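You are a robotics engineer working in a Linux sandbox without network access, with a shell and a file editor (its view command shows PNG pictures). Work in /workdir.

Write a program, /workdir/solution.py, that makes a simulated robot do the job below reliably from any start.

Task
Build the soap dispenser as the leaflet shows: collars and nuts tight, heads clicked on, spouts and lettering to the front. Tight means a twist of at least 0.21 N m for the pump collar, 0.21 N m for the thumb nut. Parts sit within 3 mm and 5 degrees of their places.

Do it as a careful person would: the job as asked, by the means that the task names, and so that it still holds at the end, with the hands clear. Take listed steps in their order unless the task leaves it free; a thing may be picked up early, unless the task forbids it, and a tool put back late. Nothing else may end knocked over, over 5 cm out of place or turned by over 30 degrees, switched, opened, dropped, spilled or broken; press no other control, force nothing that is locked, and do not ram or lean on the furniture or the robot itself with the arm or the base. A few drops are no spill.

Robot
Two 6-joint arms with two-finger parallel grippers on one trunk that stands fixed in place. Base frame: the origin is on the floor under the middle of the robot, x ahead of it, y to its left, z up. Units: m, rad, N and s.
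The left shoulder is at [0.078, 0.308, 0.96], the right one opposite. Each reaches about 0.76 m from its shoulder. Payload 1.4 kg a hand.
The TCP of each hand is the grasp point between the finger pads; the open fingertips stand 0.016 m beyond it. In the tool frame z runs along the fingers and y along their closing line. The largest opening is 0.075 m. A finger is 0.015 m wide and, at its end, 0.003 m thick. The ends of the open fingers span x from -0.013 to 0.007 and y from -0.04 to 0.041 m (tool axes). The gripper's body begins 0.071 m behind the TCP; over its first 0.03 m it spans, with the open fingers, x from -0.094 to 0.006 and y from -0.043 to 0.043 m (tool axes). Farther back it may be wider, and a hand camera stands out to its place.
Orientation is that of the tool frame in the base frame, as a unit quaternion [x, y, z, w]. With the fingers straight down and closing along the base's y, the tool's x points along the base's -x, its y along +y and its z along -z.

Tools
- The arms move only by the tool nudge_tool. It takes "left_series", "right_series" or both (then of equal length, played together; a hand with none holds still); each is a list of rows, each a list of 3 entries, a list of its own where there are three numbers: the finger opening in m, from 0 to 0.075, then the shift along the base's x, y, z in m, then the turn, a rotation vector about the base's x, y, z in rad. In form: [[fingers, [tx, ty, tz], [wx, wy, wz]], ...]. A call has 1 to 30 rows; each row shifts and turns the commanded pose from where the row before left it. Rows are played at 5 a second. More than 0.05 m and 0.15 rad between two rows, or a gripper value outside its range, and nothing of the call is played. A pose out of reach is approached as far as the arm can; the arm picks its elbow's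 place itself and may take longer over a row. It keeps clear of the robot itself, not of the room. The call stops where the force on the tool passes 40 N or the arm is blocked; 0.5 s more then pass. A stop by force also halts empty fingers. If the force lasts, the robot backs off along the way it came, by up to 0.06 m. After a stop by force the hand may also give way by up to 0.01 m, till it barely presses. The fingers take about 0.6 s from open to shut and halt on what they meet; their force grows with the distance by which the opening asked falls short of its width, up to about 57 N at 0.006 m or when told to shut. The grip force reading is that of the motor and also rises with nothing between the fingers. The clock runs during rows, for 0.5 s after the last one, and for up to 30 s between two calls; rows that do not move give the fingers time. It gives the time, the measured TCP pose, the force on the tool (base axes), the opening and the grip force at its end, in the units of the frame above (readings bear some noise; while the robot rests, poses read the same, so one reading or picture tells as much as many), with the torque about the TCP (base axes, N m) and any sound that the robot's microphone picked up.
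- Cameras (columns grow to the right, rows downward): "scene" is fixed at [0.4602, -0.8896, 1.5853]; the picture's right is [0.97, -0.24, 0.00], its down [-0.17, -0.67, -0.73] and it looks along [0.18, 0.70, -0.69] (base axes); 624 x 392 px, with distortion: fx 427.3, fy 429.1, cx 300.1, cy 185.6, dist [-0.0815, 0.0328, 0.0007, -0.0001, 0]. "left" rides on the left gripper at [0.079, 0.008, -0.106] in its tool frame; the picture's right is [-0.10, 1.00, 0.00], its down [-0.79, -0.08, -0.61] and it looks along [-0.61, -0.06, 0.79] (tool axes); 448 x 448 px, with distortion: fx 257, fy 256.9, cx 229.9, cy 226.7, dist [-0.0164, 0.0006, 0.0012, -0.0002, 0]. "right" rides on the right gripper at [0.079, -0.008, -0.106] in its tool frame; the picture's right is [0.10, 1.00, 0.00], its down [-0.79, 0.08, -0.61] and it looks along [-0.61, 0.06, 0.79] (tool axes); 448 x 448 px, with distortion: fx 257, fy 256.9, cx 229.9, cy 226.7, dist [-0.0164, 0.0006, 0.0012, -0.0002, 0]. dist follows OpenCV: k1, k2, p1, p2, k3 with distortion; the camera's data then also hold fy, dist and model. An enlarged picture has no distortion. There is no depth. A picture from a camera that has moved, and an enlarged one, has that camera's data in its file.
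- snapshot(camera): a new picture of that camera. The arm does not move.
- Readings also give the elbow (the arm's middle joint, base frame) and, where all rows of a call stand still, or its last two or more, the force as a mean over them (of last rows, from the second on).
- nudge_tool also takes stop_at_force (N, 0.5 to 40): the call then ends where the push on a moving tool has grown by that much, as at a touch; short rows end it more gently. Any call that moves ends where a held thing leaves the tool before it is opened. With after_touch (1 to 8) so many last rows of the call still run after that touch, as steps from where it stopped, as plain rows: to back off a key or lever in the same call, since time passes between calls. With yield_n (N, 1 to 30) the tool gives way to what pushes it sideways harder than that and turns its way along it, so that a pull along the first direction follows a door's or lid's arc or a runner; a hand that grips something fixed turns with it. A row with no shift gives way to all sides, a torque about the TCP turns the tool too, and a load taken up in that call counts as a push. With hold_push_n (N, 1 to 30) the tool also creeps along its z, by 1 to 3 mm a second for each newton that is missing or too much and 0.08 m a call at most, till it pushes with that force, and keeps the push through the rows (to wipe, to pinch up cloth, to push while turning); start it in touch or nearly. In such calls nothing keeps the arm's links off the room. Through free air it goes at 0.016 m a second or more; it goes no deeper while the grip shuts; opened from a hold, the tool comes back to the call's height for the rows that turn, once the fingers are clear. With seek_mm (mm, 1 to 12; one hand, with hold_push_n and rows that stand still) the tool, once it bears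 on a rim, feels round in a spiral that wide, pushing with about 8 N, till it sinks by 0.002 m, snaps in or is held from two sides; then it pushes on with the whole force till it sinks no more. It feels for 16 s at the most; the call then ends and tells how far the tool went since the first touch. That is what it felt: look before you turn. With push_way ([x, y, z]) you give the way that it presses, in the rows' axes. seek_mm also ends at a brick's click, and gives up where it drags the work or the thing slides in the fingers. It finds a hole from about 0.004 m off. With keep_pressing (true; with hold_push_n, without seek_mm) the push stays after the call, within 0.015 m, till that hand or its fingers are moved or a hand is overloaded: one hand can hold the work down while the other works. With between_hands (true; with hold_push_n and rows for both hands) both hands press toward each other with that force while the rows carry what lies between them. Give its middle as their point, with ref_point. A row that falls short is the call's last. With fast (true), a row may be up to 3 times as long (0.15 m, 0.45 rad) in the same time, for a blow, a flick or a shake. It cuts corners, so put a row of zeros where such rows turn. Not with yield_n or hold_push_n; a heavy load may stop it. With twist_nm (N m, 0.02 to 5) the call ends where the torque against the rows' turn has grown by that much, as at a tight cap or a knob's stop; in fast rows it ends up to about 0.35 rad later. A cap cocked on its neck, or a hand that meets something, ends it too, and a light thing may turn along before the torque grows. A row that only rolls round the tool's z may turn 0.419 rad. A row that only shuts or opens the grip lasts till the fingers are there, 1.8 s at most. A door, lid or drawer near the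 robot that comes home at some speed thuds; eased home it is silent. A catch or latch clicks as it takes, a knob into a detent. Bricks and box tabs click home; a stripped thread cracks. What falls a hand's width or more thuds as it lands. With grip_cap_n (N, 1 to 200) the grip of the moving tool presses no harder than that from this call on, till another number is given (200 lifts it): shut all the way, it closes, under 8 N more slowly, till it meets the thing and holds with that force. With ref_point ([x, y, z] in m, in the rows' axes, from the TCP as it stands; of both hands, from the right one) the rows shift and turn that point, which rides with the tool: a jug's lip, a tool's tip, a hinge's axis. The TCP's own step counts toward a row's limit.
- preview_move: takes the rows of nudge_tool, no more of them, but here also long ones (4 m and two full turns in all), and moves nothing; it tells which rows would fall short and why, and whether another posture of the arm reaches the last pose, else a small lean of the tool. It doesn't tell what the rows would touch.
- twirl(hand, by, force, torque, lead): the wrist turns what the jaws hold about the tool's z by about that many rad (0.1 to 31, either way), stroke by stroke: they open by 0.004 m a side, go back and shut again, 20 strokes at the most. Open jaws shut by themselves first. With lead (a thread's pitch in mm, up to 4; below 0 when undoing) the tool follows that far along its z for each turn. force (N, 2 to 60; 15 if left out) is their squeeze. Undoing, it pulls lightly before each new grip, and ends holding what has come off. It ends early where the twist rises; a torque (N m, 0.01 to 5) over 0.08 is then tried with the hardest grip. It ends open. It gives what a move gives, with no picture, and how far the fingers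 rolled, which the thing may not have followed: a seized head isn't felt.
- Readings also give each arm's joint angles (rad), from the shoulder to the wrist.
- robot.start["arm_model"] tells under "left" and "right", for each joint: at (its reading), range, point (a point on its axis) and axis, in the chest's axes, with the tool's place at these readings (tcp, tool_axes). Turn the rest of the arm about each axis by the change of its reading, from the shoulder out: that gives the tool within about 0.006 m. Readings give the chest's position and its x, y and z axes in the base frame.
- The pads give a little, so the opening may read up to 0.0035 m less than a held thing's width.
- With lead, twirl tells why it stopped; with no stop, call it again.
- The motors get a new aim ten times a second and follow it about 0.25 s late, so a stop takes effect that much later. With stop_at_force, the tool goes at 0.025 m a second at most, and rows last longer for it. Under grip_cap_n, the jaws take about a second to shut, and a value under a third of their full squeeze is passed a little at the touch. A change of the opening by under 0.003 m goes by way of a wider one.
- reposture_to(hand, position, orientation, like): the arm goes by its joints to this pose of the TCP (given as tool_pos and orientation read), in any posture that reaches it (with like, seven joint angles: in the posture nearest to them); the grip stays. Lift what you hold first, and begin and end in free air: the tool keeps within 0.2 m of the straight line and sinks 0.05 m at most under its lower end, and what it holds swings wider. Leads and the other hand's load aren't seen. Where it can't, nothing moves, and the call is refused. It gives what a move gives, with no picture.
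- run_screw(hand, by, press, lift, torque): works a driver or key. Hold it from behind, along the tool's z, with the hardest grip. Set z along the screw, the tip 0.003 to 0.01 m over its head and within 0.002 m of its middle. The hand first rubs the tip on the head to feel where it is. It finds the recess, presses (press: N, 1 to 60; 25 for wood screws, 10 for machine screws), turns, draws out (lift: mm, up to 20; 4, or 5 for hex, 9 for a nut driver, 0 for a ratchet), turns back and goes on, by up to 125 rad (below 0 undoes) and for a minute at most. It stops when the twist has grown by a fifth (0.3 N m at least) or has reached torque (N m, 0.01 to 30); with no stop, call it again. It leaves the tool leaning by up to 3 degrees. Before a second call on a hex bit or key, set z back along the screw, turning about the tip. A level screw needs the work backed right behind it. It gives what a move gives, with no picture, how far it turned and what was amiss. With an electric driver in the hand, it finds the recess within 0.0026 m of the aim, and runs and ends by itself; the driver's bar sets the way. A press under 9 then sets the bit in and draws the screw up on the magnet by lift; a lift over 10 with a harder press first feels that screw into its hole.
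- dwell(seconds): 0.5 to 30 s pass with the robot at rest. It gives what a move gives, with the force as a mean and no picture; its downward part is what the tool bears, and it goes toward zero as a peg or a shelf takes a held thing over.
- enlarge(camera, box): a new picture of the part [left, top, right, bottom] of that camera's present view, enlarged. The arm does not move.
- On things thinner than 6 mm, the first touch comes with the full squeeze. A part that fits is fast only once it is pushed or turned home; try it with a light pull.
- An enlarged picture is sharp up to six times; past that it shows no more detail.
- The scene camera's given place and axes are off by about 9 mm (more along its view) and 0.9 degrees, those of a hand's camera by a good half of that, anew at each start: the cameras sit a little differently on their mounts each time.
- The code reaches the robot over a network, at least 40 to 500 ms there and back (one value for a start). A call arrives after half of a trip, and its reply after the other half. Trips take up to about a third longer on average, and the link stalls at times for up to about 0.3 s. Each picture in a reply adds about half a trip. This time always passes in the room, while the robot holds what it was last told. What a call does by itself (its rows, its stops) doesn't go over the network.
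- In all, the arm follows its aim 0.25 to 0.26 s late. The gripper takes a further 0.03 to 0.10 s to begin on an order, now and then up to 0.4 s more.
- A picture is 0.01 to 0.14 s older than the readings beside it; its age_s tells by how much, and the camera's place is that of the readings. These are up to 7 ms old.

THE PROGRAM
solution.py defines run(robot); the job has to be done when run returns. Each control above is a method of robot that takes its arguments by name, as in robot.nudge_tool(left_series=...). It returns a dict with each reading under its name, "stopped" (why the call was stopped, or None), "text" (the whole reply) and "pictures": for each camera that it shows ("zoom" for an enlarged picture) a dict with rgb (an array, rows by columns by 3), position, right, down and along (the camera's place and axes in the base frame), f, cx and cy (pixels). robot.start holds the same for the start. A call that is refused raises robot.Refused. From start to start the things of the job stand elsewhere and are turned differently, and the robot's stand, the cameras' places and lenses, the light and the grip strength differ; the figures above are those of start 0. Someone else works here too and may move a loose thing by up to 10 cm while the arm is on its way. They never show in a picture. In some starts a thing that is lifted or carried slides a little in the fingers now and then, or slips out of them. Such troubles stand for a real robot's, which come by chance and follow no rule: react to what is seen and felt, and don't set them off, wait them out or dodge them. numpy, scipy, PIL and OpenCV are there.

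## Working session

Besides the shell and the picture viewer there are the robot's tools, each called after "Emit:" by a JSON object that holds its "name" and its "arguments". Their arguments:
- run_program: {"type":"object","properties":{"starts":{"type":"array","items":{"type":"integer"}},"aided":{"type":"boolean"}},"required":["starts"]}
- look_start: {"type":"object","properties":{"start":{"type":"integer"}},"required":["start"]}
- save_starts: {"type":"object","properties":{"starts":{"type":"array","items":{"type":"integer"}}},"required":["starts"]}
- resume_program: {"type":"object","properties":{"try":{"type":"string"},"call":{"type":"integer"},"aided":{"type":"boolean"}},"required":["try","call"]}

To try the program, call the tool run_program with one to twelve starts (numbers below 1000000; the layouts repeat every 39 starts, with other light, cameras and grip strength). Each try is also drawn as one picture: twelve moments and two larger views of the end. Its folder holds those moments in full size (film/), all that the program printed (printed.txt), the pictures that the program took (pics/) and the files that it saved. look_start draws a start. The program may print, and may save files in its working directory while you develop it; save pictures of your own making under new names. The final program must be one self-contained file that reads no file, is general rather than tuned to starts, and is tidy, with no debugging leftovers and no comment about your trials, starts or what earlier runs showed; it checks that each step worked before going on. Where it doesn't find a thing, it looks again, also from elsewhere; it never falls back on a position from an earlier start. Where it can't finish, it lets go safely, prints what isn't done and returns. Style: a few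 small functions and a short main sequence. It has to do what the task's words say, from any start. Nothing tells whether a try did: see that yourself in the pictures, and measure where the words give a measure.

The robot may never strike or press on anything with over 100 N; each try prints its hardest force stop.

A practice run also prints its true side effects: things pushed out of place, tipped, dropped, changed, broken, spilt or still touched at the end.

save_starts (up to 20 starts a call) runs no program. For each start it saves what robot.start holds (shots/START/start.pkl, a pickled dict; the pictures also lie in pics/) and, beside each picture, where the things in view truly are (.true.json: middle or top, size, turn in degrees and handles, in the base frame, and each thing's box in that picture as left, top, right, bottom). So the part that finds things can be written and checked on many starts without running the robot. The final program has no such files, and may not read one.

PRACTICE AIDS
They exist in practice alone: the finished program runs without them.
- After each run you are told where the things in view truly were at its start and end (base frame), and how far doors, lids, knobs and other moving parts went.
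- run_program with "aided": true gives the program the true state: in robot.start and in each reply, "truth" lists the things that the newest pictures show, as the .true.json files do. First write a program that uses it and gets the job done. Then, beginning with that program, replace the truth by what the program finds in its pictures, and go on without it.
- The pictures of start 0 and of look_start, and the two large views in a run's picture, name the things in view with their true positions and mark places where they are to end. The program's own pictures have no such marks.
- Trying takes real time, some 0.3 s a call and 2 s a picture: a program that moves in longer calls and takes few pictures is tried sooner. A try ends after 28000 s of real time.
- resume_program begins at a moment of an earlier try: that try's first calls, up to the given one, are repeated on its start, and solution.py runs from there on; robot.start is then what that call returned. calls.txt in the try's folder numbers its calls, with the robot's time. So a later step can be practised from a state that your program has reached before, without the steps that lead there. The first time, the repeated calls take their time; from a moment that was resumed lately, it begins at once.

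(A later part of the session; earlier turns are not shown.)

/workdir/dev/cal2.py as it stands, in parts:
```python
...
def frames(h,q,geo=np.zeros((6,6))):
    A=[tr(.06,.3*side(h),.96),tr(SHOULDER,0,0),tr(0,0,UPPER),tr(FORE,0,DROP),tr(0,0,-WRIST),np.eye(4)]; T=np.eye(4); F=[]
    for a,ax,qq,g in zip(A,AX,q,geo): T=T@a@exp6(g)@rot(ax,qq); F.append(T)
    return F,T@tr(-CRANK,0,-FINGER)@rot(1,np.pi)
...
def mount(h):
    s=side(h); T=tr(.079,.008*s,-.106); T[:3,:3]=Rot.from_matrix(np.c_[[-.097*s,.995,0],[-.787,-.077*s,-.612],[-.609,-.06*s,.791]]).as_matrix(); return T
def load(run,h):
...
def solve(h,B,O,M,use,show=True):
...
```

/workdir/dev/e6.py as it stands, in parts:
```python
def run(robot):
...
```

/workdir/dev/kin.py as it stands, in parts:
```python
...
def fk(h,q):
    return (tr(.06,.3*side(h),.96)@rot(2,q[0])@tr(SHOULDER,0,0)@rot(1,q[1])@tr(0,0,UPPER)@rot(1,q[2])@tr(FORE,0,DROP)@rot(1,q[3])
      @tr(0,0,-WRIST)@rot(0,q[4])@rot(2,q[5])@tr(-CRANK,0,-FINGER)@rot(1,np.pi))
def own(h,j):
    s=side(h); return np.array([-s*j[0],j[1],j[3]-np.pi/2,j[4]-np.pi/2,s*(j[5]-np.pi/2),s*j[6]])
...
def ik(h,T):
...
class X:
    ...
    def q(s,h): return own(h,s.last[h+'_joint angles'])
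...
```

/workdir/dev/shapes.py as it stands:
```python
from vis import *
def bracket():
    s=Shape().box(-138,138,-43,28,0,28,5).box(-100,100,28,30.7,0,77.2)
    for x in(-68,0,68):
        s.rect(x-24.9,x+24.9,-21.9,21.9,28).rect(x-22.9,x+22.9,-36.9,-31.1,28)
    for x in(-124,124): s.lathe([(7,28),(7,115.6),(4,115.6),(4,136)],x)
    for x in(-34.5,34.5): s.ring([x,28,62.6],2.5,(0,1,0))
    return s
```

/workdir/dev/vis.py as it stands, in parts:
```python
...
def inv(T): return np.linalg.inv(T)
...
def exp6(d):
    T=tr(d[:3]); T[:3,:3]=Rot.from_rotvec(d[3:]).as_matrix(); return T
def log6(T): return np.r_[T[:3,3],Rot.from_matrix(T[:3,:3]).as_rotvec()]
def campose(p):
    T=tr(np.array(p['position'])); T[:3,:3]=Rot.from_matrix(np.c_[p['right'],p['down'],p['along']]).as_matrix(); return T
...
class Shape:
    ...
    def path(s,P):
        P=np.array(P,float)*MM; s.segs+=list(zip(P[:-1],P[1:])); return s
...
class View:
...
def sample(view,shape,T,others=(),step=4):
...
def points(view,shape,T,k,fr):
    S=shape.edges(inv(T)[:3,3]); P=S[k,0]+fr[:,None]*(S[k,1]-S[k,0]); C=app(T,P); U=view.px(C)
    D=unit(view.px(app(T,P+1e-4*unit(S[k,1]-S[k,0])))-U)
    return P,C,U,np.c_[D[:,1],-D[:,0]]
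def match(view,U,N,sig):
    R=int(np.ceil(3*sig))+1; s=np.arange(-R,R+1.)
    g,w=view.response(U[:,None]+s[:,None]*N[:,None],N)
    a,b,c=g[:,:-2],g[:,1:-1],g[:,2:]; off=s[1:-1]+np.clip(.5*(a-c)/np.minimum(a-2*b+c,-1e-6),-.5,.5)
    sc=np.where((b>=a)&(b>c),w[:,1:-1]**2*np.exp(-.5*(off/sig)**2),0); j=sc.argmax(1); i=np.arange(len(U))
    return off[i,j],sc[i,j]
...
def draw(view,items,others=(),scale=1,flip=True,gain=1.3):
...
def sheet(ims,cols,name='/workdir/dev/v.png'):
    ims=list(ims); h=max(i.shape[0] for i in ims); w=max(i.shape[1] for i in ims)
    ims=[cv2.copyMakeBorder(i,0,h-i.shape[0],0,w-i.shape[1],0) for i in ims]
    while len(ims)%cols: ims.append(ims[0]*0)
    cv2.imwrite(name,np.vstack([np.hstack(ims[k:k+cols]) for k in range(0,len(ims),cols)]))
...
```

View /workdir/dev/v.png

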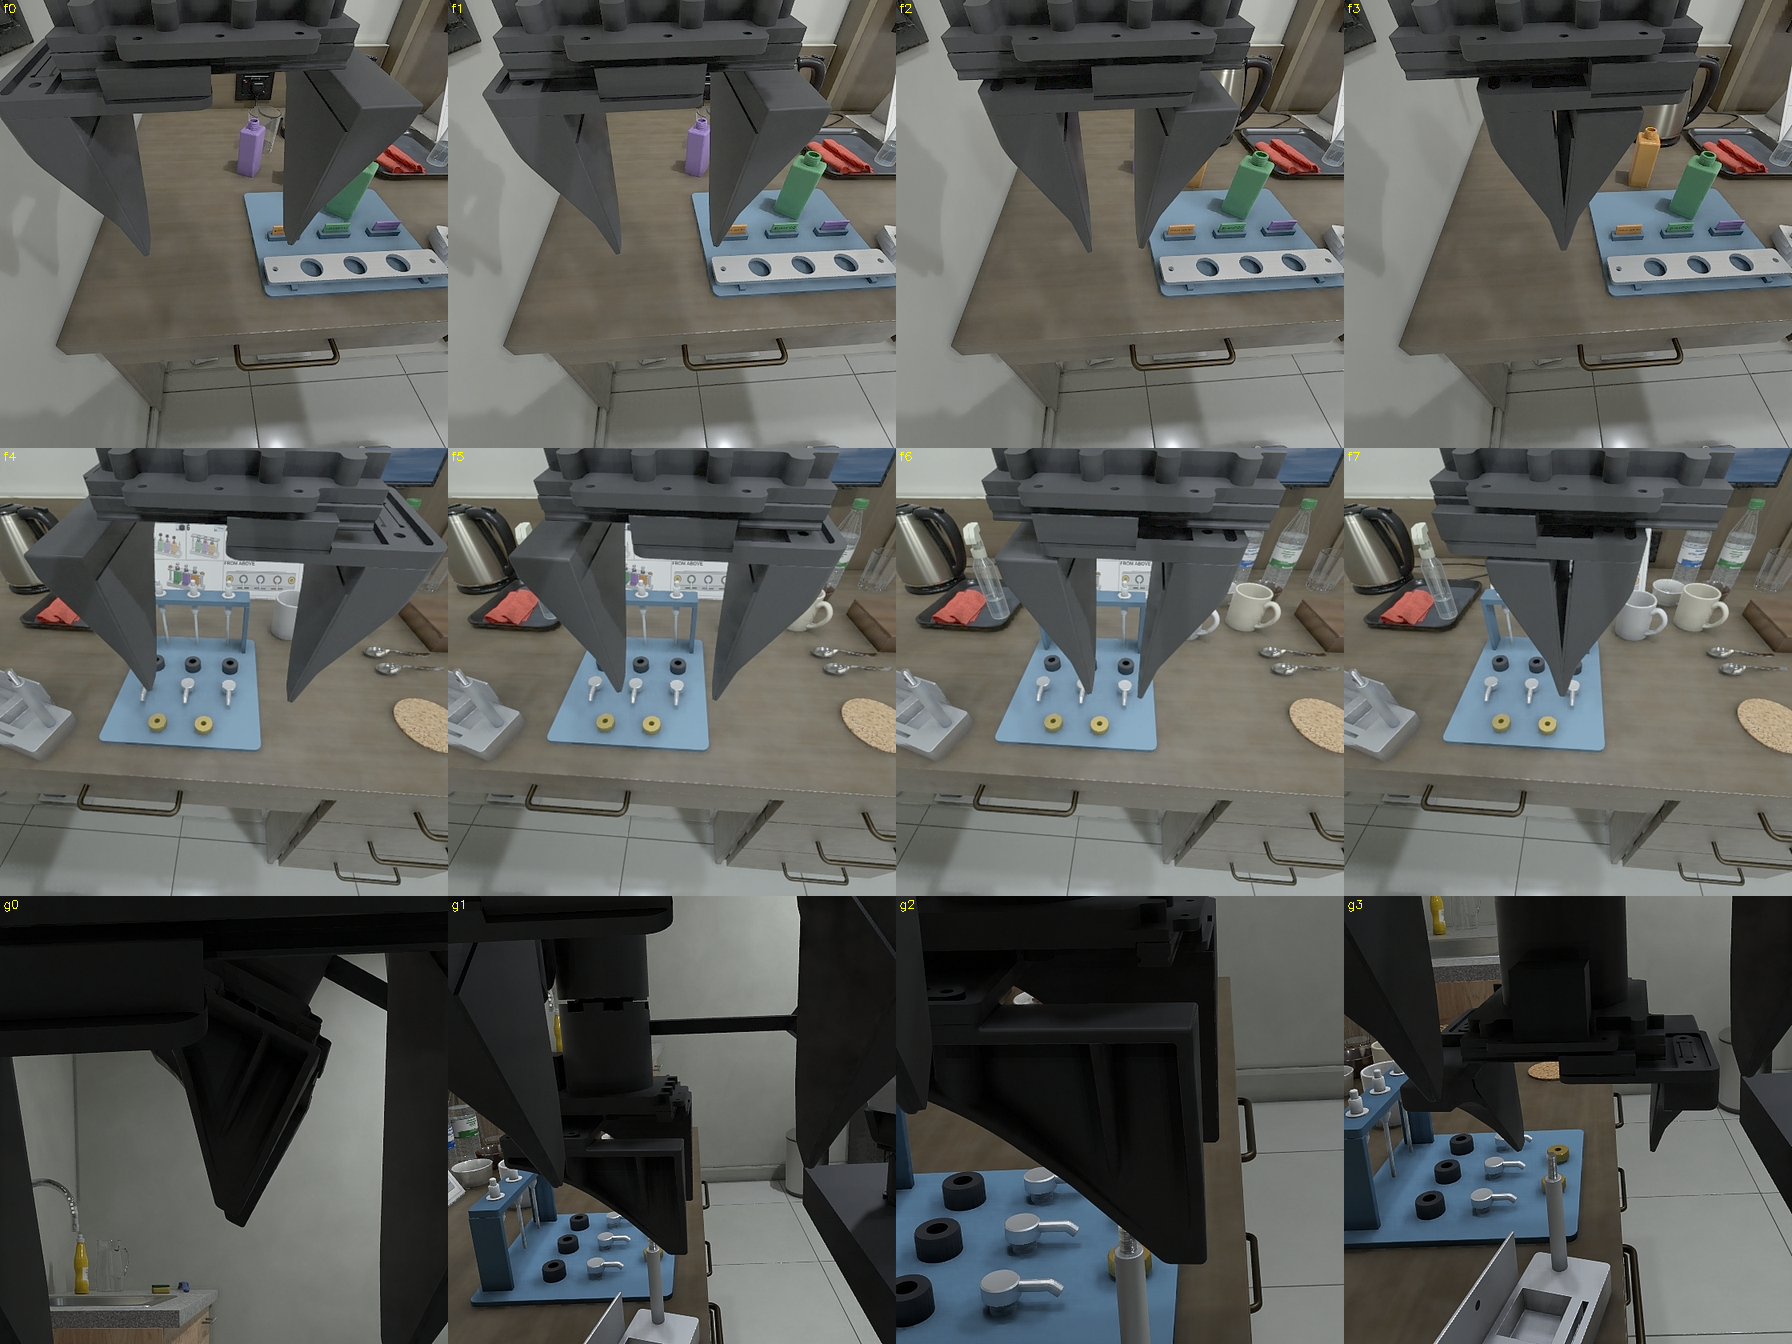

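```bash
cd /workdir/dev && cat > bun.py <<'EOF'
from shapes import *
def bundle(par,sd,obs,sigs=(4,3,2,2,1.5,1.2,1.2,1.2),quiet=False):
    """par: dict name->array; sd: dict name->prior sd (free ones); obs: list of (view,fn(par)->(shape,T),others fn or (),names used)"""
    par={k:np.array(v,float) for k,v in par.items()}; p0={k:v.copy() for k,v in par.items()}
    idx={}; n=0
    for k in sd: idx[k]=n; n+=par[k].size
    W=np.concatenate([(np.ones(par[k].size)/np.ravel(sd[k])**2) for k in sd])
    flat=lambda p:np.concatenate([p[k].ravel() for k in sd])
    for sig in sigs:
        H=np.diag(W); g=-W*(flat(par)-flat(p0)); sc=[]
        for v,fn,oth,names in obs:
            sh,T=fn(par); k,fr=sample(v,sh,T,oth(par) if callable(oth) else oth,3)
            if len(k)<5: sc.append(0); continue
            P,C,U,N=points(v,sh,T,k,fr); d,w=match(v,U,N,sig); sc.append(w.mean()); cols=[];J=[]
            for nm in names:
                if nm not in sd: continue
                for i in range(par[nm].size):
                    e=np.ravel(sd[nm]*np.ones(par[nm].shape))[i]*1e-3; q=dict(par); q[nm]=par[nm].copy(); q[nm].flat[i]+=e
                    s2,T2=fn(q); J.append(((points(v,s2,T2,k,fr)[2]-U)*N).sum(1)/e); cols.append(idx[nm]+i)
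            J=np.array(J).T; w=w/sig**2/2; H[np.ix_(cols,cols)]+=J.T@(J*w[:,None]); g[cols]+=J.T@(w*d)
        x=np.linalg.solve(H,g)
        for k in sd: par[k]=par[k]+x[idx[k]:idx[k]+par[k].size].reshape(par[k].shape)
    e=np.sqrt(np.diag(np.linalg.inv(H)))
    if not quiet: print('scores',np.round(sc,2))
    return par,{k:e[idx[k]:idx[k]+par[k].size] for k in sd}
EOF
cat > fing.py <<'EOF'
from bun import *
from cal2 import mount,load,solve
np.set_printoptions(precision=2)
def fingers(w,a):
    s=Shape()
    for k in(-1,1):
        y=k*w*500
        s.path([[a[3],y,a[4]],[a[1],y,a[2]],[a[0],y,16],[7,y,16],[7,y+k*a[5],16],[a[6],y+k*a[7],-15],[a[8],y+k*a[9],-36]])
    return s
par=dict(a=[-8,-40,-12,-75,-38,2.5,7,13,7,24]); sd=dict(a=np.array([3,.01,8,.01,8,2,5,5,5,5])); obs=[]
for run in('006_start18','006_start10','006_start6'):
    L=pickle.load(open(f'/workdir/runs/{run}/log.pkl','rb'))
    for h in('left','right'):
        B,O,M=load(run,h); p,E=solve(h,B,O,M,['off','mount','B','flex','lash'],False); nm=run[-2:]+h; print(nm,len(O),p['mount']*1e3,log6(inv(mount(h))@M)*1e3)
        Mc=M@exp6(p['mount']); par[nm]=np.zeros(6); sd[nm]=np.array([.002]*3+[.006]*3)
        for e in L[1:]:
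            if e['tag']=='finger' and e['cam']==h and e['read'][h+'_gripper_width']>.01:
                obs.append((View(e['pic']),lambda p,w=e['read'][h+'_gripper_width'],Mc=Mc,nm=nm:(fingers(w,p['a']),inv(Mc)@exp6(p[nm])),(),['a',nm]))
par,e=bundle(par,sd,obs,sigs=(6,5,4,3,3,2,2,1.5,1.2,1.2,1.2))
for k in par: print(k,par[k]*(1 if k=='a' else 1e3),e[k]*(1 if k=='a' else 1e3))
sheet([draw(v,[fn(par)],scale=2,gain=2)[200:600,100:800] for v,fn,_,_ in obs[:18:2]],3)
EOF
python3 fing.py
```

```text
['flex', 'lash'] rms [0.55 0.99 1.21 7.56 3.73 2.81]
18left 26 [1.33 4.84 4.66 5.25 5.51 7.27] [ 0.11  0.42  0.03 -1.34  1.63  1.12]
['flex', 'lash'] rms [0.69 0.75 0.82 4.27 3.63 1.91]
18right 26 [4.6  0.91 2.34 2.22 1.01 1.5 ] [ 0.46  0.45 -0.38 -3.   -0.29  0.64]
['flex', 'lash'] rms [ 5.21  1.15  2.41  8.05 20.42  6.34]
10left 26 [-0.18  1.57  5.61 -4.99  6.87  4.95] [-0.29  0.5   0.08  0.13 -0.39  0.7 ]
['flex', 'lash'] rms [0.67 0.88 0.98 8.56 4.21 3.01]
10right 26 [ 2.8   1.61  3.34 -1.67  0.11 -0.14] [ 0.45  0.56 -0.59 -1.22 -1.74  0.56]
['flex', 'lash'] rms [0.85 0.82 1.02 6.64 3.65 3.31]
t6left 26 [-2.9   4.55 -2.76  6.21 -0.18  1.26] [ 0.58  0.05 -0.84 -1.44  1.17  0.44]
['flex', 'lash'] rms [0.86 0.89 0.99 6.99 4.45 3.21]
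t6right 25 [ 3.92 -2.21 -5.75 10.84  4.51  1.07] [ 0.2   0.37 -0.89 -1.18  1.12 -0.35]
scores [0.44 0.44 0.38 0.42 0.39 0.33 0.38 0.44 0.35 0.43 0.42 0.39 0.44 0.42 0.35 0.41 0.4  0.34]
a [ -5.34 -40.   -37.21 -75.   -38.66   2.27   8.14   7.58   7.3   17.47] [0.63 0.01 0.74 0.01 1.62 0.24 0.49 0.34 0.72 0.69]
18left [-1.94 -0.98 -1.26 -3.75  0.52 -2.24] [0.33 0.11 0.52 3.24 4.83 4.01]
18right [-2.45  0.66 -1.7   1.27 -0.79  1.16] [0.34 0.11 0.5  3.27 4.94 4.1 ]
10left [-2.44 -0.41 -1.3  -4.48  1.17  6.09] [0.34 0.11 0.51 3.18 4.91 4.01]
10right [-2.19  1.71 -2.8   3.28 -1.19  2.07] [0.34 0.11 0.48 3.23 4.89 3.99]
t6left [ 0.25  0.04 -3.33 -3.4  -0.83  5.34] [0.34 0.12 0.54 3.31 4.96 4.18]
t6right [-0.54  0.81 -2.1   0.25 -1.56  2.07] [0.37 0.11 0.54 3.38 5.07 4.28]
```

View /workdir/dev/v.png

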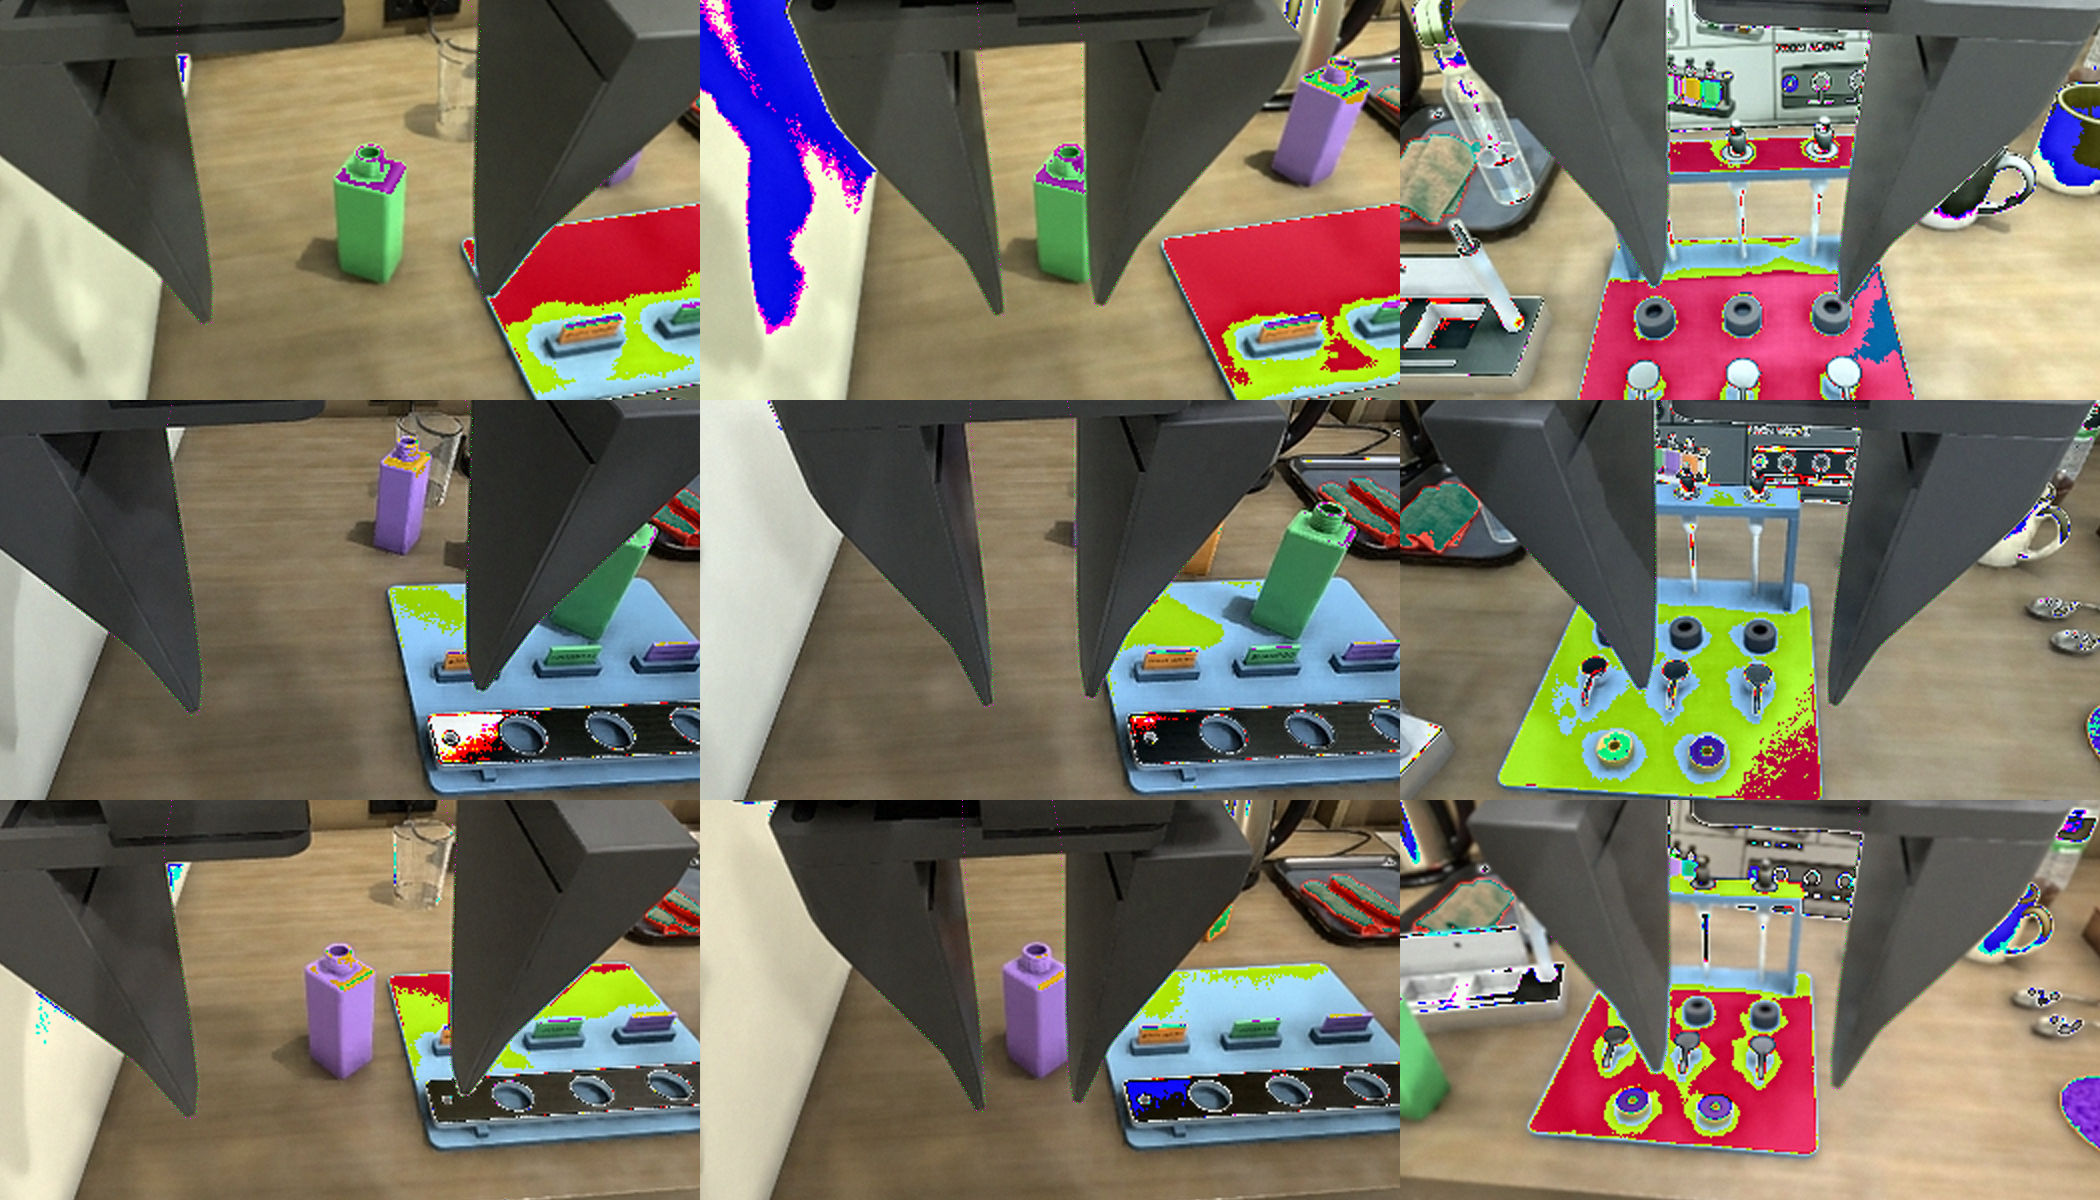

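```bash
cd /workdir/dev && cat > t.py <<'EOF'
from cal2 import *
np.set_printoptions(precision=1,suppress=True)
for run in('006_start18','006_start10','006_start6'):
    for h in('left','right'):
        B,O,M=load(run,h)
        Q=np.array([o['q'] for o in O]);C=np.array([ik(h,o['cmd']) for o in O]);G=np.array([o['g'] for o in O])
        D=np.diff(C,axis=0); lag=(C-Q)[1:]*1e3; G=G[1:]; out=[]
        for j in range(6):
            ok=abs(D[:,j])>.07; s=np.sign(D[ok,j]); g=G[ok,j]
            A=np.c_[s,s*abs(D[ok,j]).clip(0,1),np.ones(ok.sum())] if j in(0,5) else np.c_[s,s*abs(g),g]
            c=np.linalg.lstsq(A,lag[ok,j],rcond=None)[0]; out.append('%s %.1f'%(c,np.std(A@c-lag[ok,j])))
        print(run[-2:],h[0],' | '.join(out))
print(G.min(0),G.max(0))
D=pickle.load(open('/workdir/runs/005_start12/ramp.pkl','rb'))
for q,r,T in D[8:]: print(np.round((q-D[0][0])[0]*1e3),np.round((ik('left',T)-ik('left',D[0][2]))*1e3),np.round((r-D[0][1])*1e3))
EOF
python3 t.py
cat > t2.py <<'EOF'
import json,cv2,numpy as np
from collections import defaultdict
S=defaultdict(list)
for s in range(20):
  for c in('left','right'):
    im=cv2.imread(f'/workdir/shots/{s}/pics/000_{c}.png'); hsv=cv2.cvtColor(im.astype(np.float32)/255,cv2.COLOR_BGR2HSV)
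    for t in json.load(open(f'/workdir/shots/{s}/pics/000_{c}.true.json'))['things']:
        l,u,r,b=t['box']; x,y=(l+r)//2,(u+b)//2
        if 0<l and r<447 and 0<u and b<200: S[t['name']].append(np.median(hsv[y-1:y+2,x-1:x+2].reshape(-1,3),0))
np.set_printoptions(precision=2,suppress=True,linewidth=200)
for k,v in S.items(): print(k,len(v),*np.percentile(v,[5,25,50,75,95],axis=0).T)
EOF
python3 t2.py
```

```text
18 l [ 3.7 -6.6 -0.6] 2.4 | [31.9 -1.1 -0.4] 6.1 | [-10.2   4.2   0.6] 8.4 | [18.  -2.1 -4.4] 5.4 | [ 12.9  17.  -11.7] 1.7 | [12.8 -0.8  0. ] 2.5
18 r [ 6.7 -5.2 -1. ] 3.4 | [ 0.4  2.6 -0.3] 4.4 | [72.3 -9.6 -0.8] 4.6 | [16.7 -1.5 -0.5] 3.3 | [ 15.1  11.2 -15.2] 2.6 | [11.2  3.9 -0.3] 3.4
10 l [  7.  -12.1  -0.8] 2.2 | [-5.6  2.9 -0.5] 3.7 | [-42.3  10.   -0.4] 4.2 | [ 6.4 18.9  2.6] 3.7 | [11.9  6.8 -9.4] 2.2 | [15.2  3.2  2. ] 2.2
10 r [ 5.2 -3.6 -3.5] 2.9 | [ 7.8  1.3 -0.1] 2.6 | [-1.7  3.2 -0.8] 3.9 | [16.5 -0.8 -1.7] 3.7 | [ 16.3   9.  -17.7] 2.2 | [15.5  6.6  0.9] 3.6
t6 l [  3.9 -10.    0.1] 3.1 | [17.7  0.9 -0.3] 5.4 | [-210.9   38.5   -1.1] 11.0 | [-12.8  37.1   1.9] 5.1 | [ 16.   -4.7 -28.6] 2.5 | [14.3  4.  -0.2] 2.4
t6 r [ 5.8 -9.5  1.3] 2.5 | [4.9 1.5 0.2] 11.0 | [-49.8  11.8  -1.1] 10.3 | [ 3.4 21.7  5.1] 8.0 | [ 16.    8.2 -11.5] 2.8 | [16.3  1.9 -0.9] 3.8
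[ 0.   6.1  5.3  0.3 -0.3 -0. ] [ 0.  11.4  6.2  1.1  0.4  0. ]
-16.0 [ -5.  -1. -15.   6.  -5.  -1.] [ -5.   0. -14.   7.  -3.   0.]
-18.0 [ -6.  -4. -15.   5.  -6.  -2.] [ -7.  -2. -16.   5.  -3.   0.]
-20.0 [ -8.  -3. -16.   5.  -7.  -2.] [ -9.  -3. -16.   5.  -3.   0.]
-22.0 [-11. -11. -17.   1.  -5.  -4.] [-12. -10. -18.   2.  -3.  -3.]
-24.0 [-11. -12. -22.   0.  -8.  -5.] [-14. -10. -23.   2.  -5.  -3.]
-26.0 [-14. -13. -21.  -2.  -7.  -7.] [-16. -12. -23.   2.  -5.  -7.]
-28.0 [-14. -13. -26.  -1.  -8.  -9.] [-16. -12. -28.   2.  -5.  -8.]
-26.0 [-14. -13. -28.  -0.  -8. -13.] [-16. -12. -28.   0.  -5. -12.]
-24.0 [-14. -13. -28.  -4.  -8. -13.] [-16. -12. -28.  -2.  -5. -12.]
-22.0 [-14. -12. -28.  -4.  -8. -14.] [-16. -12. -28.  -4.  -5. -12.]
-20.0 [-13. -12. -28.  -4.  -8. -12.] [-16. -12. -28.  -4.  -5. -12.]
-18.0 [-13. -13. -28.  -4.  -6. -12.] [-14. -12. -28.  -4.  -3. -12.]
-16.0 [-13. -12. -28.  -3.  -3. -11.] [-12. -12. -28.  -4.  -3. -12.]
-14.0 [-12. -13. -27.  -6.  -5. -12.] [-12. -12. -28.  -4.  -3. -10.]
-12.0 [-12. -11. -30.  -2.  -3. -10.] [-12. -12. -28.  -4.  -3. -10.]
-10.0 [-10. -12. -28.  -4.  -3.  -8.] [-11. -12. -28.  -2.  -2.  -8.]
-8.0 [ -9. -12. -28.  -4.  -4.  -9.] [-11. -12. -28.  -4.  -2.  -8.]
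-6.0 [ -8. -12. -27.  -5.  -4.  -9.] [ -9. -12. -28.  -2.  -2.  -8.]
-4.0 [ -8. -13. -26.  -3.  -4.  -6.] [ -9. -10. -28.   0.  -2.  -5.]
-2.0 [ -5. -11. -29.   1.  -3.  -3.] [ -7. -10. -28.   0.  -2.  -3.]
0.0 [ -4. -13. -23.  -3.  -3.  -5.] [ -5. -10. -25.   0.   0.  -1.]
2.0 [ -1. -12. -22.  -1.  -2.  -0.] [ -2. -10. -23.   2.   0.   0.]
4.0 [  1. -12. -23.   0.  -0.   2.] [  0. -10. -23.   2.   0.   0.]
6.0 [  3. -11. -22.   6.   0.   4.] [  2. -10. -23.   7.   0.   4.]
8.0 [  7. -12. -20.   6.  -2.   2.] [  5. -10. -23.   9.   0.   4.]
10.0 [  8. -11. -19.   8.  -3.   4.] [  7. -10. -20.   9.   0.   6.]
12.0 [  9. -12. -15.   7.   6.   7.] [  9. -10. -18.   9.   7.   7.]
14.0 [ 10.  -8. -15.  13.   7.  10.] [  9.  -7. -16.  16.   9.  11.]
16.0 [ 12.  -4. -16.  21.   8.  11.] [ 10.  -3. -16.  19.   9.  11.]
18.0 [13. -6. -9. 20.  9. 10.] [ 12.  -3. -11.  21.  11.  11.]
20.0 [14. -5. -7. 19. 16. 18.] [12. -2. -9. 21. 18. 19.]
22.0 [16.  1. -9. 26. 17. 21.] [14.  2. -9. 26. 19. 21.]
24.0 [18.  1. -1. 24. 18. 21.] [17.  2. -2. 26. 19. 21.]
26.0 [23.  1. -3. 28. 17. 22.] [21.  2. -2. 28. 19. 23.]
28.0 [26.  2. -1. 30. 20. 23.] [26.  2. -2. 31. 19. 23.]
30.0 [27.  4.  2. 31. 20. 25.] [26.  5.  0. 33. 21. 26.]Traceback (most recent call last):
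  File "/workdir/dev/t2.py", line 8, in <module>
    l,u,r,b=t['box']; x,y=(l+r)//2,(u+b)//2
            ~^^^^^^^
KeyError: 'box'
```

```bash
cd /workdir/dev && cat > t.py <<'EOF'
from cal2 import *
np.set_printoptions(precision=2,suppress=True)
run='006_start18'
for h in('left','right'):
    B,O,M=load(run,h)
    if h=='left': print(O[0]['read'])
    E=[]
    for o in O:
        r=o['read']; p=np.array(r[h+'_tool_pos']); el=np.array(r[h+'_elbow'])
        F=lambda q:np.r_[fk(h,q)[:3,3]-p,frames(h,q)[0][2][:3,3]-el]
        E.append(np.r_[F(o['qj']),F(o['q']),o['q']-o['qj'],log6(inv(fk(h,o['q']))@o['Tr'])[3:],log6(inv(fk(h,o['qj']))@o['Tr'])[3:]]*1e3)
    print('cols: FK(joint)-pos, -elbow | FK(cam)-pos, -elbow | qcam-qjoint | quat vs cam | quat vs joint');print(np.mean(E,0).reshape(-1,6));print(np.std(E,0).reshape(-1,6))
    print(np.sort([o['read'][h+'_joint angles'][1] for o in O]))
EOF
python3 t.py; sed -i "s/l,u,r,b=t\['box'\];/l,u,r,b=t.get('box',[0]*4);/" t2.py; python3 t2.py; python3 -c "
import json;print(json.load(open('/workdir/shots/3/pics/000_left.true.json')))" | cut -c1-1500
```

```text
{'stopped': None, 'time': 17.1, 'left_tool_pos': [0.4091, -0.0208, 0.9344], 'left_orientation': [0.566, 0.764, -0.156, 0.267], 'left_force': [-4.6, 3.3, -1.6], 'left_ft_torque': [0.1, 0.01, -0.01], 'left_gripper_width': 0.0744, 'left_gripper_force': 0.1, 'left_joint angles': [0.693, 0.417, 0.0, 1.573, 0.578, 1.3, -0.503], 'left_elbow': [0.1575, 0.2199, 1.2037], 'right_tool_pos': [0.279, -0.4512, 0.9995], 'right_orientation': [0.006, 0.997, -0.002, 0.075], 'right_force': [2.7, -1.2, 2.1], 'right_ft_torque': [-0.01, 0.08, -0.1], 'right_gripper_width': 0.0748, 'right_gripper_force': 0.1, 'right_joint angles': [-0.567, 0.0, 0.0, 1.731, 1.279, 1.494, -0.548], 'right_elbow': [0.0789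, -0.3103, 1.2244], 'chest position': [-0.0001, 0.0002, 0.9599], 'chest axes': [[1.0, 0.0, 0.0], [0.0, 1.0, 0.0], [0.0, 0.0, 1.0]], 'truth': [{'name': 'dispenser bracket', 'centre': [0.414, -0.134, 0.818], 'size': [0.276, 0.074, 0.136], 'yaw': -92.0, 'tilt': 0, 'foot_top_z': [0.75, 0.886]}, {'name': 'shampoo plate', 'centre': [0.378, 0.175, 0.773], 'size': [0.044, 0.004, 0.03], 'yaw': -90.0, 'tilt': 0, 'foot_top_z': [0.758, 0.788]}, {'name': 'shampoo refill', 'centre': [0.502, 0.404, 0.812], 'size': [0.048, 0.042, 0.124], 'yaw': -124.0, 'tilt': 0, 'foot_top_z': [0.75, 0.874]}, {'name': 'pump insert', 'centre': [0.495, -0.373, 0.831], 'size': [0.023, 0.023, 0.139], 'yaw': -90.0, 'tilt': 0, 'foot_top_z': [0.762, 0.901]}, {'name': 'conditioner plate', 'centre': [0.378, 0.085, 0.773], 'size': [0.044, 0.004, 0.03], 'yaw': -90.0, 'tilt': 0, 'foot_top_z': [0.758, 0.788]}, {'name': 'conditioner refill', 'centre': [0.583, 0.133, 0.812], 'size': [0.048, 0.042, 0.124], 'yaw': -157.0, 'tilt': 0, 'foot_top_z': [0.75, 0.874]}, {'name': 'pump insert', 'centre': [0.495, -0.435, 0.831], 'size': [0.023, 0.023, 0.139], 'yaw': -90.0, 'tilt': 0, 'foot_top_z': [0.762, 0.901]}, {'name': 'body wash plate', 'centre': [0.378, 0.265, 0.773], 'size': [0.044, 0.004, 0.03], 'yaw': -90.0, 'tilt': 0, 'foot_top_z': [0.758, 0.788]}, {'name': 'body wash refill', 'centre': [0.278, -0.014, 0.812], 'size': [0.048, 0.042, 0.124], 'yaw': 169.0, 'tilt': 0, 'foot_top_z': [0.75, 0.874]}, {'name': 'pump insert', 'centre': [0.495, -0.497, 0.831], 'size': [0.023, 0.023, 0.139], 'yaw': -90.0, 'tilt': 0, 'foot_top_z': [0.762, 0.901]}, {'name': 'lock bar', 'centre': [0.303, 0.175, 0.77], 'size': [0.276, 0.046, 0.008], 'yaw': -90.0, 'tilt': 0, 'foot_top_z': [0.766, 0.774]}, {'name': 'pump collar', 'centre': [0.428, -0.365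, 0.766], 'size': [0.031, 0.031, 0.017], 'yaw': -90.0, 'tilt': 0, 'foot_top_z': [0.758, 0.775]}, {'name': 'pump head', 'centre': [0.357, -0.365, 0.768], 'size': [0.024, 0.05, 0.02], 'yaw': -90.0, 'tilt': 0, 'foot_top_z': [0.758, 0.778]}, {'name': 'pump collar', 'centre': [0.428, -0.435, 0.766], 'size': [0.031, 0.031, 0.017], 'yaw': -90.0, 'tilt': 0, 'foot_top_z': [0.758, 0.775]}, {'name': 'pump head', 'centre': [0.357, -0.435, 0.768], 'size': [0.024, 0.05, 0.02], 'yaw': -90.0, 'tilt': 0, 'foot_top_z': [0.758, 0.778]}, {'name': 'pump collar', 'centre': [0.428, -0.505, 0.766], 'size': [0.031, 0.031, 0.017], 'yaw': -90.0, 'tilt': 0, 'foot_top_z': [0.758, 0.775]}], 'arm_model': {'left': {'at': [0.90094, 0.55501, 0.0, 1.11177, 1.46538, 1.55526, 0.88314], 'range': [[-2.58309, 3.01942], [-1.53589, 2.05949], [0.0, 0.0], [0.03491, 3.05433], [-1.53589, 1.53589], [0.03491, 3.10669], [-2.05949, 2.05949]], 'point': [[0.06, 0.3, -0.0409], [0.0724, 0.2843, 0.0], [0.0724, 0.2843, 0.0], [0.1588, 0.1753, 0.2244], [0.3137, -0.0204, 0.2606], [0.3387, -0.0519, 0.187], [0.314, -0.0216, 0.1513]], 'axis': [[0.0, 0.0, -1.0], [0.7839, 0.6208, 0.0], [0.0, 0.0, 0.0], [0.7839, 0.6208, 0.0], [0.7839, 0.6208, 0.0], [0.6208, -0.7839, 0.0094], [0.0063, 0.0171, 0.9998]], 'slides': [False, False, False, False, False, False, False], 'tcp': [0.2691, -0.023, 0.0206], 'tool_axes': [[-0.9998, 0.018, 0.006], [0.0179, 0.9997, -0.0172], [-0.0063, -0.0171, -0.9998]]}, 'right': {'at': [-0.26215, 0.16249, 0.0, 1.51704, 1.45752, 1.56539, -0.27925], 'range': [[-2.58309, 3.01942], [-1.53589, 2.05949], [0.0, 0.0], [0.03491, 3.05433], [-1.53589, 1.53589], [0.03491, 3.10669], [-2.05949, 2.05949]], 'point': [[0.06, -0.3, -0.0409], [0.0793, -0.3052, 0.0], [0.0793, -0.3052, 0.0], [0.1206, -0.3162, 0.2605], [0.3621, -0.381, 0.2936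], [0.4006, -0.3914, 0.2198], [0.3626, -0.381, 0.1843]], 'axis': [[0.0, 0.0, 1.0], [0.2591, 0.9658, 0.0], [0.0, 0.0, 0.0], [0.2591, 0.9658, 0.0], [0.2591, 0.9658, 0.0], [-0.9658, 0.2591, -0.0045], [0.0057, 0.004, -1.0]], 'slides': [False, False, False, False, False, False, False], 'tcp': [0.3194, -0.3812, 0.053], 'tool_axes': [[-0.9998, -0.0171, -0.0058], [-0.0171, 0.9998, 0.0039], [0.0057, 0.004, -1.0]]}}, "left joints allow a turn about the tool's z of": [1.571, -2.618], "right joints allow a turn about the tool's z of": [2.793, -1.396], 'left_mean force': [2.24, 1.16, 1.32], 'right_mean force': [3.33, -1.79, 2.13]}
cols: FK(joint)-pos, -elbow | FK(cam)-pos, -elbow | qcam-qjoint | quat vs cam | quat vs joint
[[ 0.01 -0.03 -0.11  0.39 -0.06 -0.56]
 [-0.07 -0.31 -0.02  0.64 -0.41 -0.84]
 [-0.05  2.06 -3.29  2.22 -1.22 -0.36]
 [-1.42 -0.49 -0.58 -0.37 -0.09 -0.24]]
[[0.26 0.21 0.3  1.57 1.82 1.68]
 [1.08 1.2  0.67 1.62 1.84 1.72]
 [0.95 1.26 2.66 7.19 5.02 6.  ]
 [4.01 6.62 5.43 0.91 1.21 1.11]]
[0.02 0.18 0.24 0.28 0.28 0.32 0.33 0.36 0.38 0.38 0.38 0.41 0.42 0.46 0.5  0.53 0.6  0.63 0.64 0.69 0.73 0.74 0.76 0.85 0.88 0.96]
cols: FK(joint)-pos, -elbow | FK(cam)-pos, -elbow | qcam-qjoint | quat vs cam | quat vs joint
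[[ 0.09 -0.01  0.09  0.29 -0.16  0.37]
 [ 0.01 -0.19  0.11  0.35 -0.11  0.38]
 [ 0.79  0.31 -0.1   1.41 -2.19 -1.08]
 [-1.74 -0.89 -0.    0.13  0.46  0.08]]
[[0.22 0.25 0.32 1.47 1.64 1.56]
 [0.78 0.66 0.44 1.45 1.65 1.56]
 [0.73 0.83 1.84 4.17 4.28 7.59]
 [3.88 3.65 7.38 1.22 0.94 1.38]]
[-0.61 -0.45 -0.44 -0.41 -0.21 -0.16 -0.12 -0.08 -0.06 -0.05 -0.05 -0.04  0.01  0.09  0.12  0.13  0.19  0.24  0.26  0.34  0.38  0.4   0.46  0.52  0.58  0.65]
shampoo plate 6 [128.35 133.03 140.54 141.92 142.92] [0.51 0.55 0.55 0.57 0.6 ] [0.2  0.21 0.23 0.25 0.25]
conditioner plate 6 [251.65 252.41 259.86 266.52 270.49] [0.41 0.43 0.43 0.44 0.48] [0.17 0.18 0.2  0.23 0.28]
body wash plate 2 [29.03 29.78 30.71 31.64 32.39] [0.68 0.71 0.74 0.77 0.79] [0.24 0.24 0.25 0.26 0.27]
shampoo refill 1 [124.19 124.19 124.19 124.19 124.19] [0.48 0.48 0.48 0.48 0.48] [0.35 0.35 0.35 0.35 0.35]
lock bar 2 [199.04 199.43 199.91 200.39 200.77] [0.27 0.29 0.32 0.35 0.37] [0.25 0.25 0.27 0.28 0.29]
body wash refill 4 [27.49 27.73 29.52 31.23 31.31] [0.78 0.82 0.84 0.86 0.89] [0.35 0.4  0.45 0.49 0.49]
pump collar 6 [200.   200.63 203.25 204.95 205.6 ] [0.22 0.29 0.33 0.36 0.37] [0.12 0.16 0.18 0.19 0.2 ]
pump head 4 [155.25 176.25 187.79 192.94 198.59] [0.05 0.07 0.1  0.16 0.26] [0.25 0.3  0.44 0.58 0.61]
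{'time_s': 0.0, 'things': [{'name': 'dispenser bracket', 'centre': [0.511, -0.041, 0.818], 'size': [0.276, 0.074, 0.136], 'yaw': -118.0, 'tilt': 0, 'foot_top_z': [0.75, 0.886], 'box': [-5, 257, 55, 354]}, {'name': 'shampoo plate', 'centre': [0.484, 0.282, 0.773], 'size': [0.044, 0.004, 0.03], 'yaw': -86.0, 'tilt': 0, 'foot_top_z': [0.758, 0.788]}, {'name': 'shampoo refill', 'centre': [0.599, 0.517, 0.771], 'size': [0.048, 0.042, 0.124], 'yaw': 150.0, 'tilt': 90, 'foot_top_z': [0.75, 0.792], 'box': [244, 266, 308, 311]}, {'name': 'pump insert', 'centre': [0.595, -0.273, 0.831], 'size': [0.023, 0.023, 0.139], 'yaw': -90.0, 'tilt': 0, 'foot_top_z': [0.762, 0.901]}, {'name': 'conditioner plate', 'centre': [0.49, 0.192, 0.773], 'size': [0.044, 0.004, 0.03], 'yaw': -86.0, 'tilt': 0, 'foot_top_z': [0.758, 0.788], 'box': [71, 255, 102, 267]}, {'name': 'conditioner refill', 'centre': [0.68, 0.386, 0.774], 'size': [0.048, 0.042, 0.124], 'yaw': -171.0, 'tilt': 90, 'foot_top_z': [0.75, 0.798], 'box': [195, 291, 227, 341]}, {'name': 'pump insert', 'centre': [0.595, -0.335, 0.831], 'size': [0.023, 0.023, 0.139], 'yaw': -90.0, 'tilt': 0, 'foot_top_z': [0.762, 0.901]}, {'name': 'body wash plate', 'centre': [0.478, 0.372, 0.773], 'size': [0.044, 0.004, 0.03], 'yaw': -86.0, 'tilt': 0, 'foot_top_z': [0.758, 0.788], 'box': [179, 244, 207, 256]}, {'name': 'body wash refill', 'centre': [0.536, 0.21, 0.82], 'size': [0.048, 0.042, 0.124], 'yaw': 123.0, 'tilt': 0, 'foot_top_z': [0.758, 0.882], 'box':
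```

```bash
cd /workdir/dev && cat > t.py <<'EOF'
from cal2 import *
np.set_printoptions(precision=2,suppress=True)
D=pickle.load(open('/workdir/runs/005_start12/ramp.pkl','rb'))
E=np.array([fk('left',r)[:3,3]-T[:3,3] for q,r,T in D])*1e3; print(E.std(0))
for j in range(6): print(np.unique(np.round([r[j]*1e3 for q,r,T in D]).astype(int)))
L=pickle.load(open('/workdir/runs/005_start12/log.pkl','rb'))
Q=[]
for e in L[16:28]:
    C=campose(e['pic']); Q.append(ik('right',C@inv(mount('right')))); print(e['box'] is None,np.round(Q[-1]*1e3,1),np.round((Q[-1]-own('right',e['read']['right_joint angles']))*1e3,1),e['pic'].get('age_s'))
print(L[16]['pic'].keys(),L[17]['pic'].keys())
EOF
python3 t.py; cat ../start0/pics/000_right.json | cut -c1-900
```

```text
[0.24 0.26 0.24]
[-316 -314 -312 -311 -309 -307 -305 -304 -302 -300 -298 -295 -293 -291 -290 -288 -286 -283 -279 -274]
[159 161 164 168 169 171 173 176]
[138 141 143 146 148 150 152 153 155 157 164 166]
[-669 -667 -665 -663 -660 -658 -656 -649 -646 -644 -639 -637 -634 -632]
[ 82  84  85  87  94  96  98 105 106 108]
[260 262 264 265 267 269 271 272 274 276 278 279 283 291 293 295 298]
True [-225.7  376.2   -9.3 -545.9   50.5  223.3] [ 1.3 -2.8 -4.5 19.9 -3.3  0.3] 0.028
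False [-226.8  377.3  -13.6 -541.1   48.7  223.9] [ 0.2 -1.7 -8.8 24.7 -5.1  0.9] 0.036
False [-226.7  377.2  -14.2 -540.4   48.4  223.9] [ 0.3 -1.8 -9.4 25.4 -5.4  0.9] 0.043
False [-226.3  377.5  -14.6 -540.3   48.3  223.7] [ 0.7 -1.5 -9.8 25.5 -5.5  0.7] 0.038
False [-226.3  377.4  -14.6 -540.4   48.3  223.7] [ 0.7 -1.6 -9.8 25.4 -5.5  0.7] 0.046
False [-226.3  377.3  -14.5 -540.5   48.3  223.7] [ 0.7 -1.7 -9.7 25.3 -5.5  0.7] 0.027
True [ -266.7   190.8   729.8 -1561.7   162.2   221.9] [  0.3  -6.2   1.6 -58.9   8.4  -0.1] 0.05
False [ -266.4   189.8   730.1 -1568.3   163.1   221.9] [  0.6  -7.2   1.9 -65.5   9.3  -0.1] 0.051
False [ -266.5   189.7   730.2 -1568.5   163.2   221.8] [  0.5  -7.3   2.  -65.7   9.4  -0.2] 0.042
False [ -266.5   189.7   730.2 -1568.5   163.2   221.8] [  0.5  -7.3   2.  -65.7   9.4  -0.2] 0.047
False [ -266.5   189.7   730.2 -1568.5   163.2   221.7] [  0.5  -7.3   2.  -65.7   9.4  -0.3] 0.031
False [ -266.7   189.4   730.6 -1568.6   163.2   221.7] [  0.3  -7.6   2.4 -65.8   9.4  -0.3] 0.036
dict_keys(['position', 'right', 'down', 'along', 'f', 'cx', 'cy', 'fy', 'dist', 'model', 'age_s', 'rgb']) dict_keys(['position', 'right', 'down', 'along', 'f', 'cx', 'cy', 'age_s', 'rgb'])
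{"position": [0.1515, -0.5056, 1.0846], "right": [-0.0806, 0.9967, -0.003], "down": [0.797, 0.0662, 0.6003], "along": [0.5986, 0.0459, -0.7997], "f": 257.0, "cx": 229.9, "cy": 226.7, "fy": 256.9, "dist": [-0.0164, 0.0006, 0.0012, -0.0002, 0], "model": "radial", "age_s": 0.036}
```

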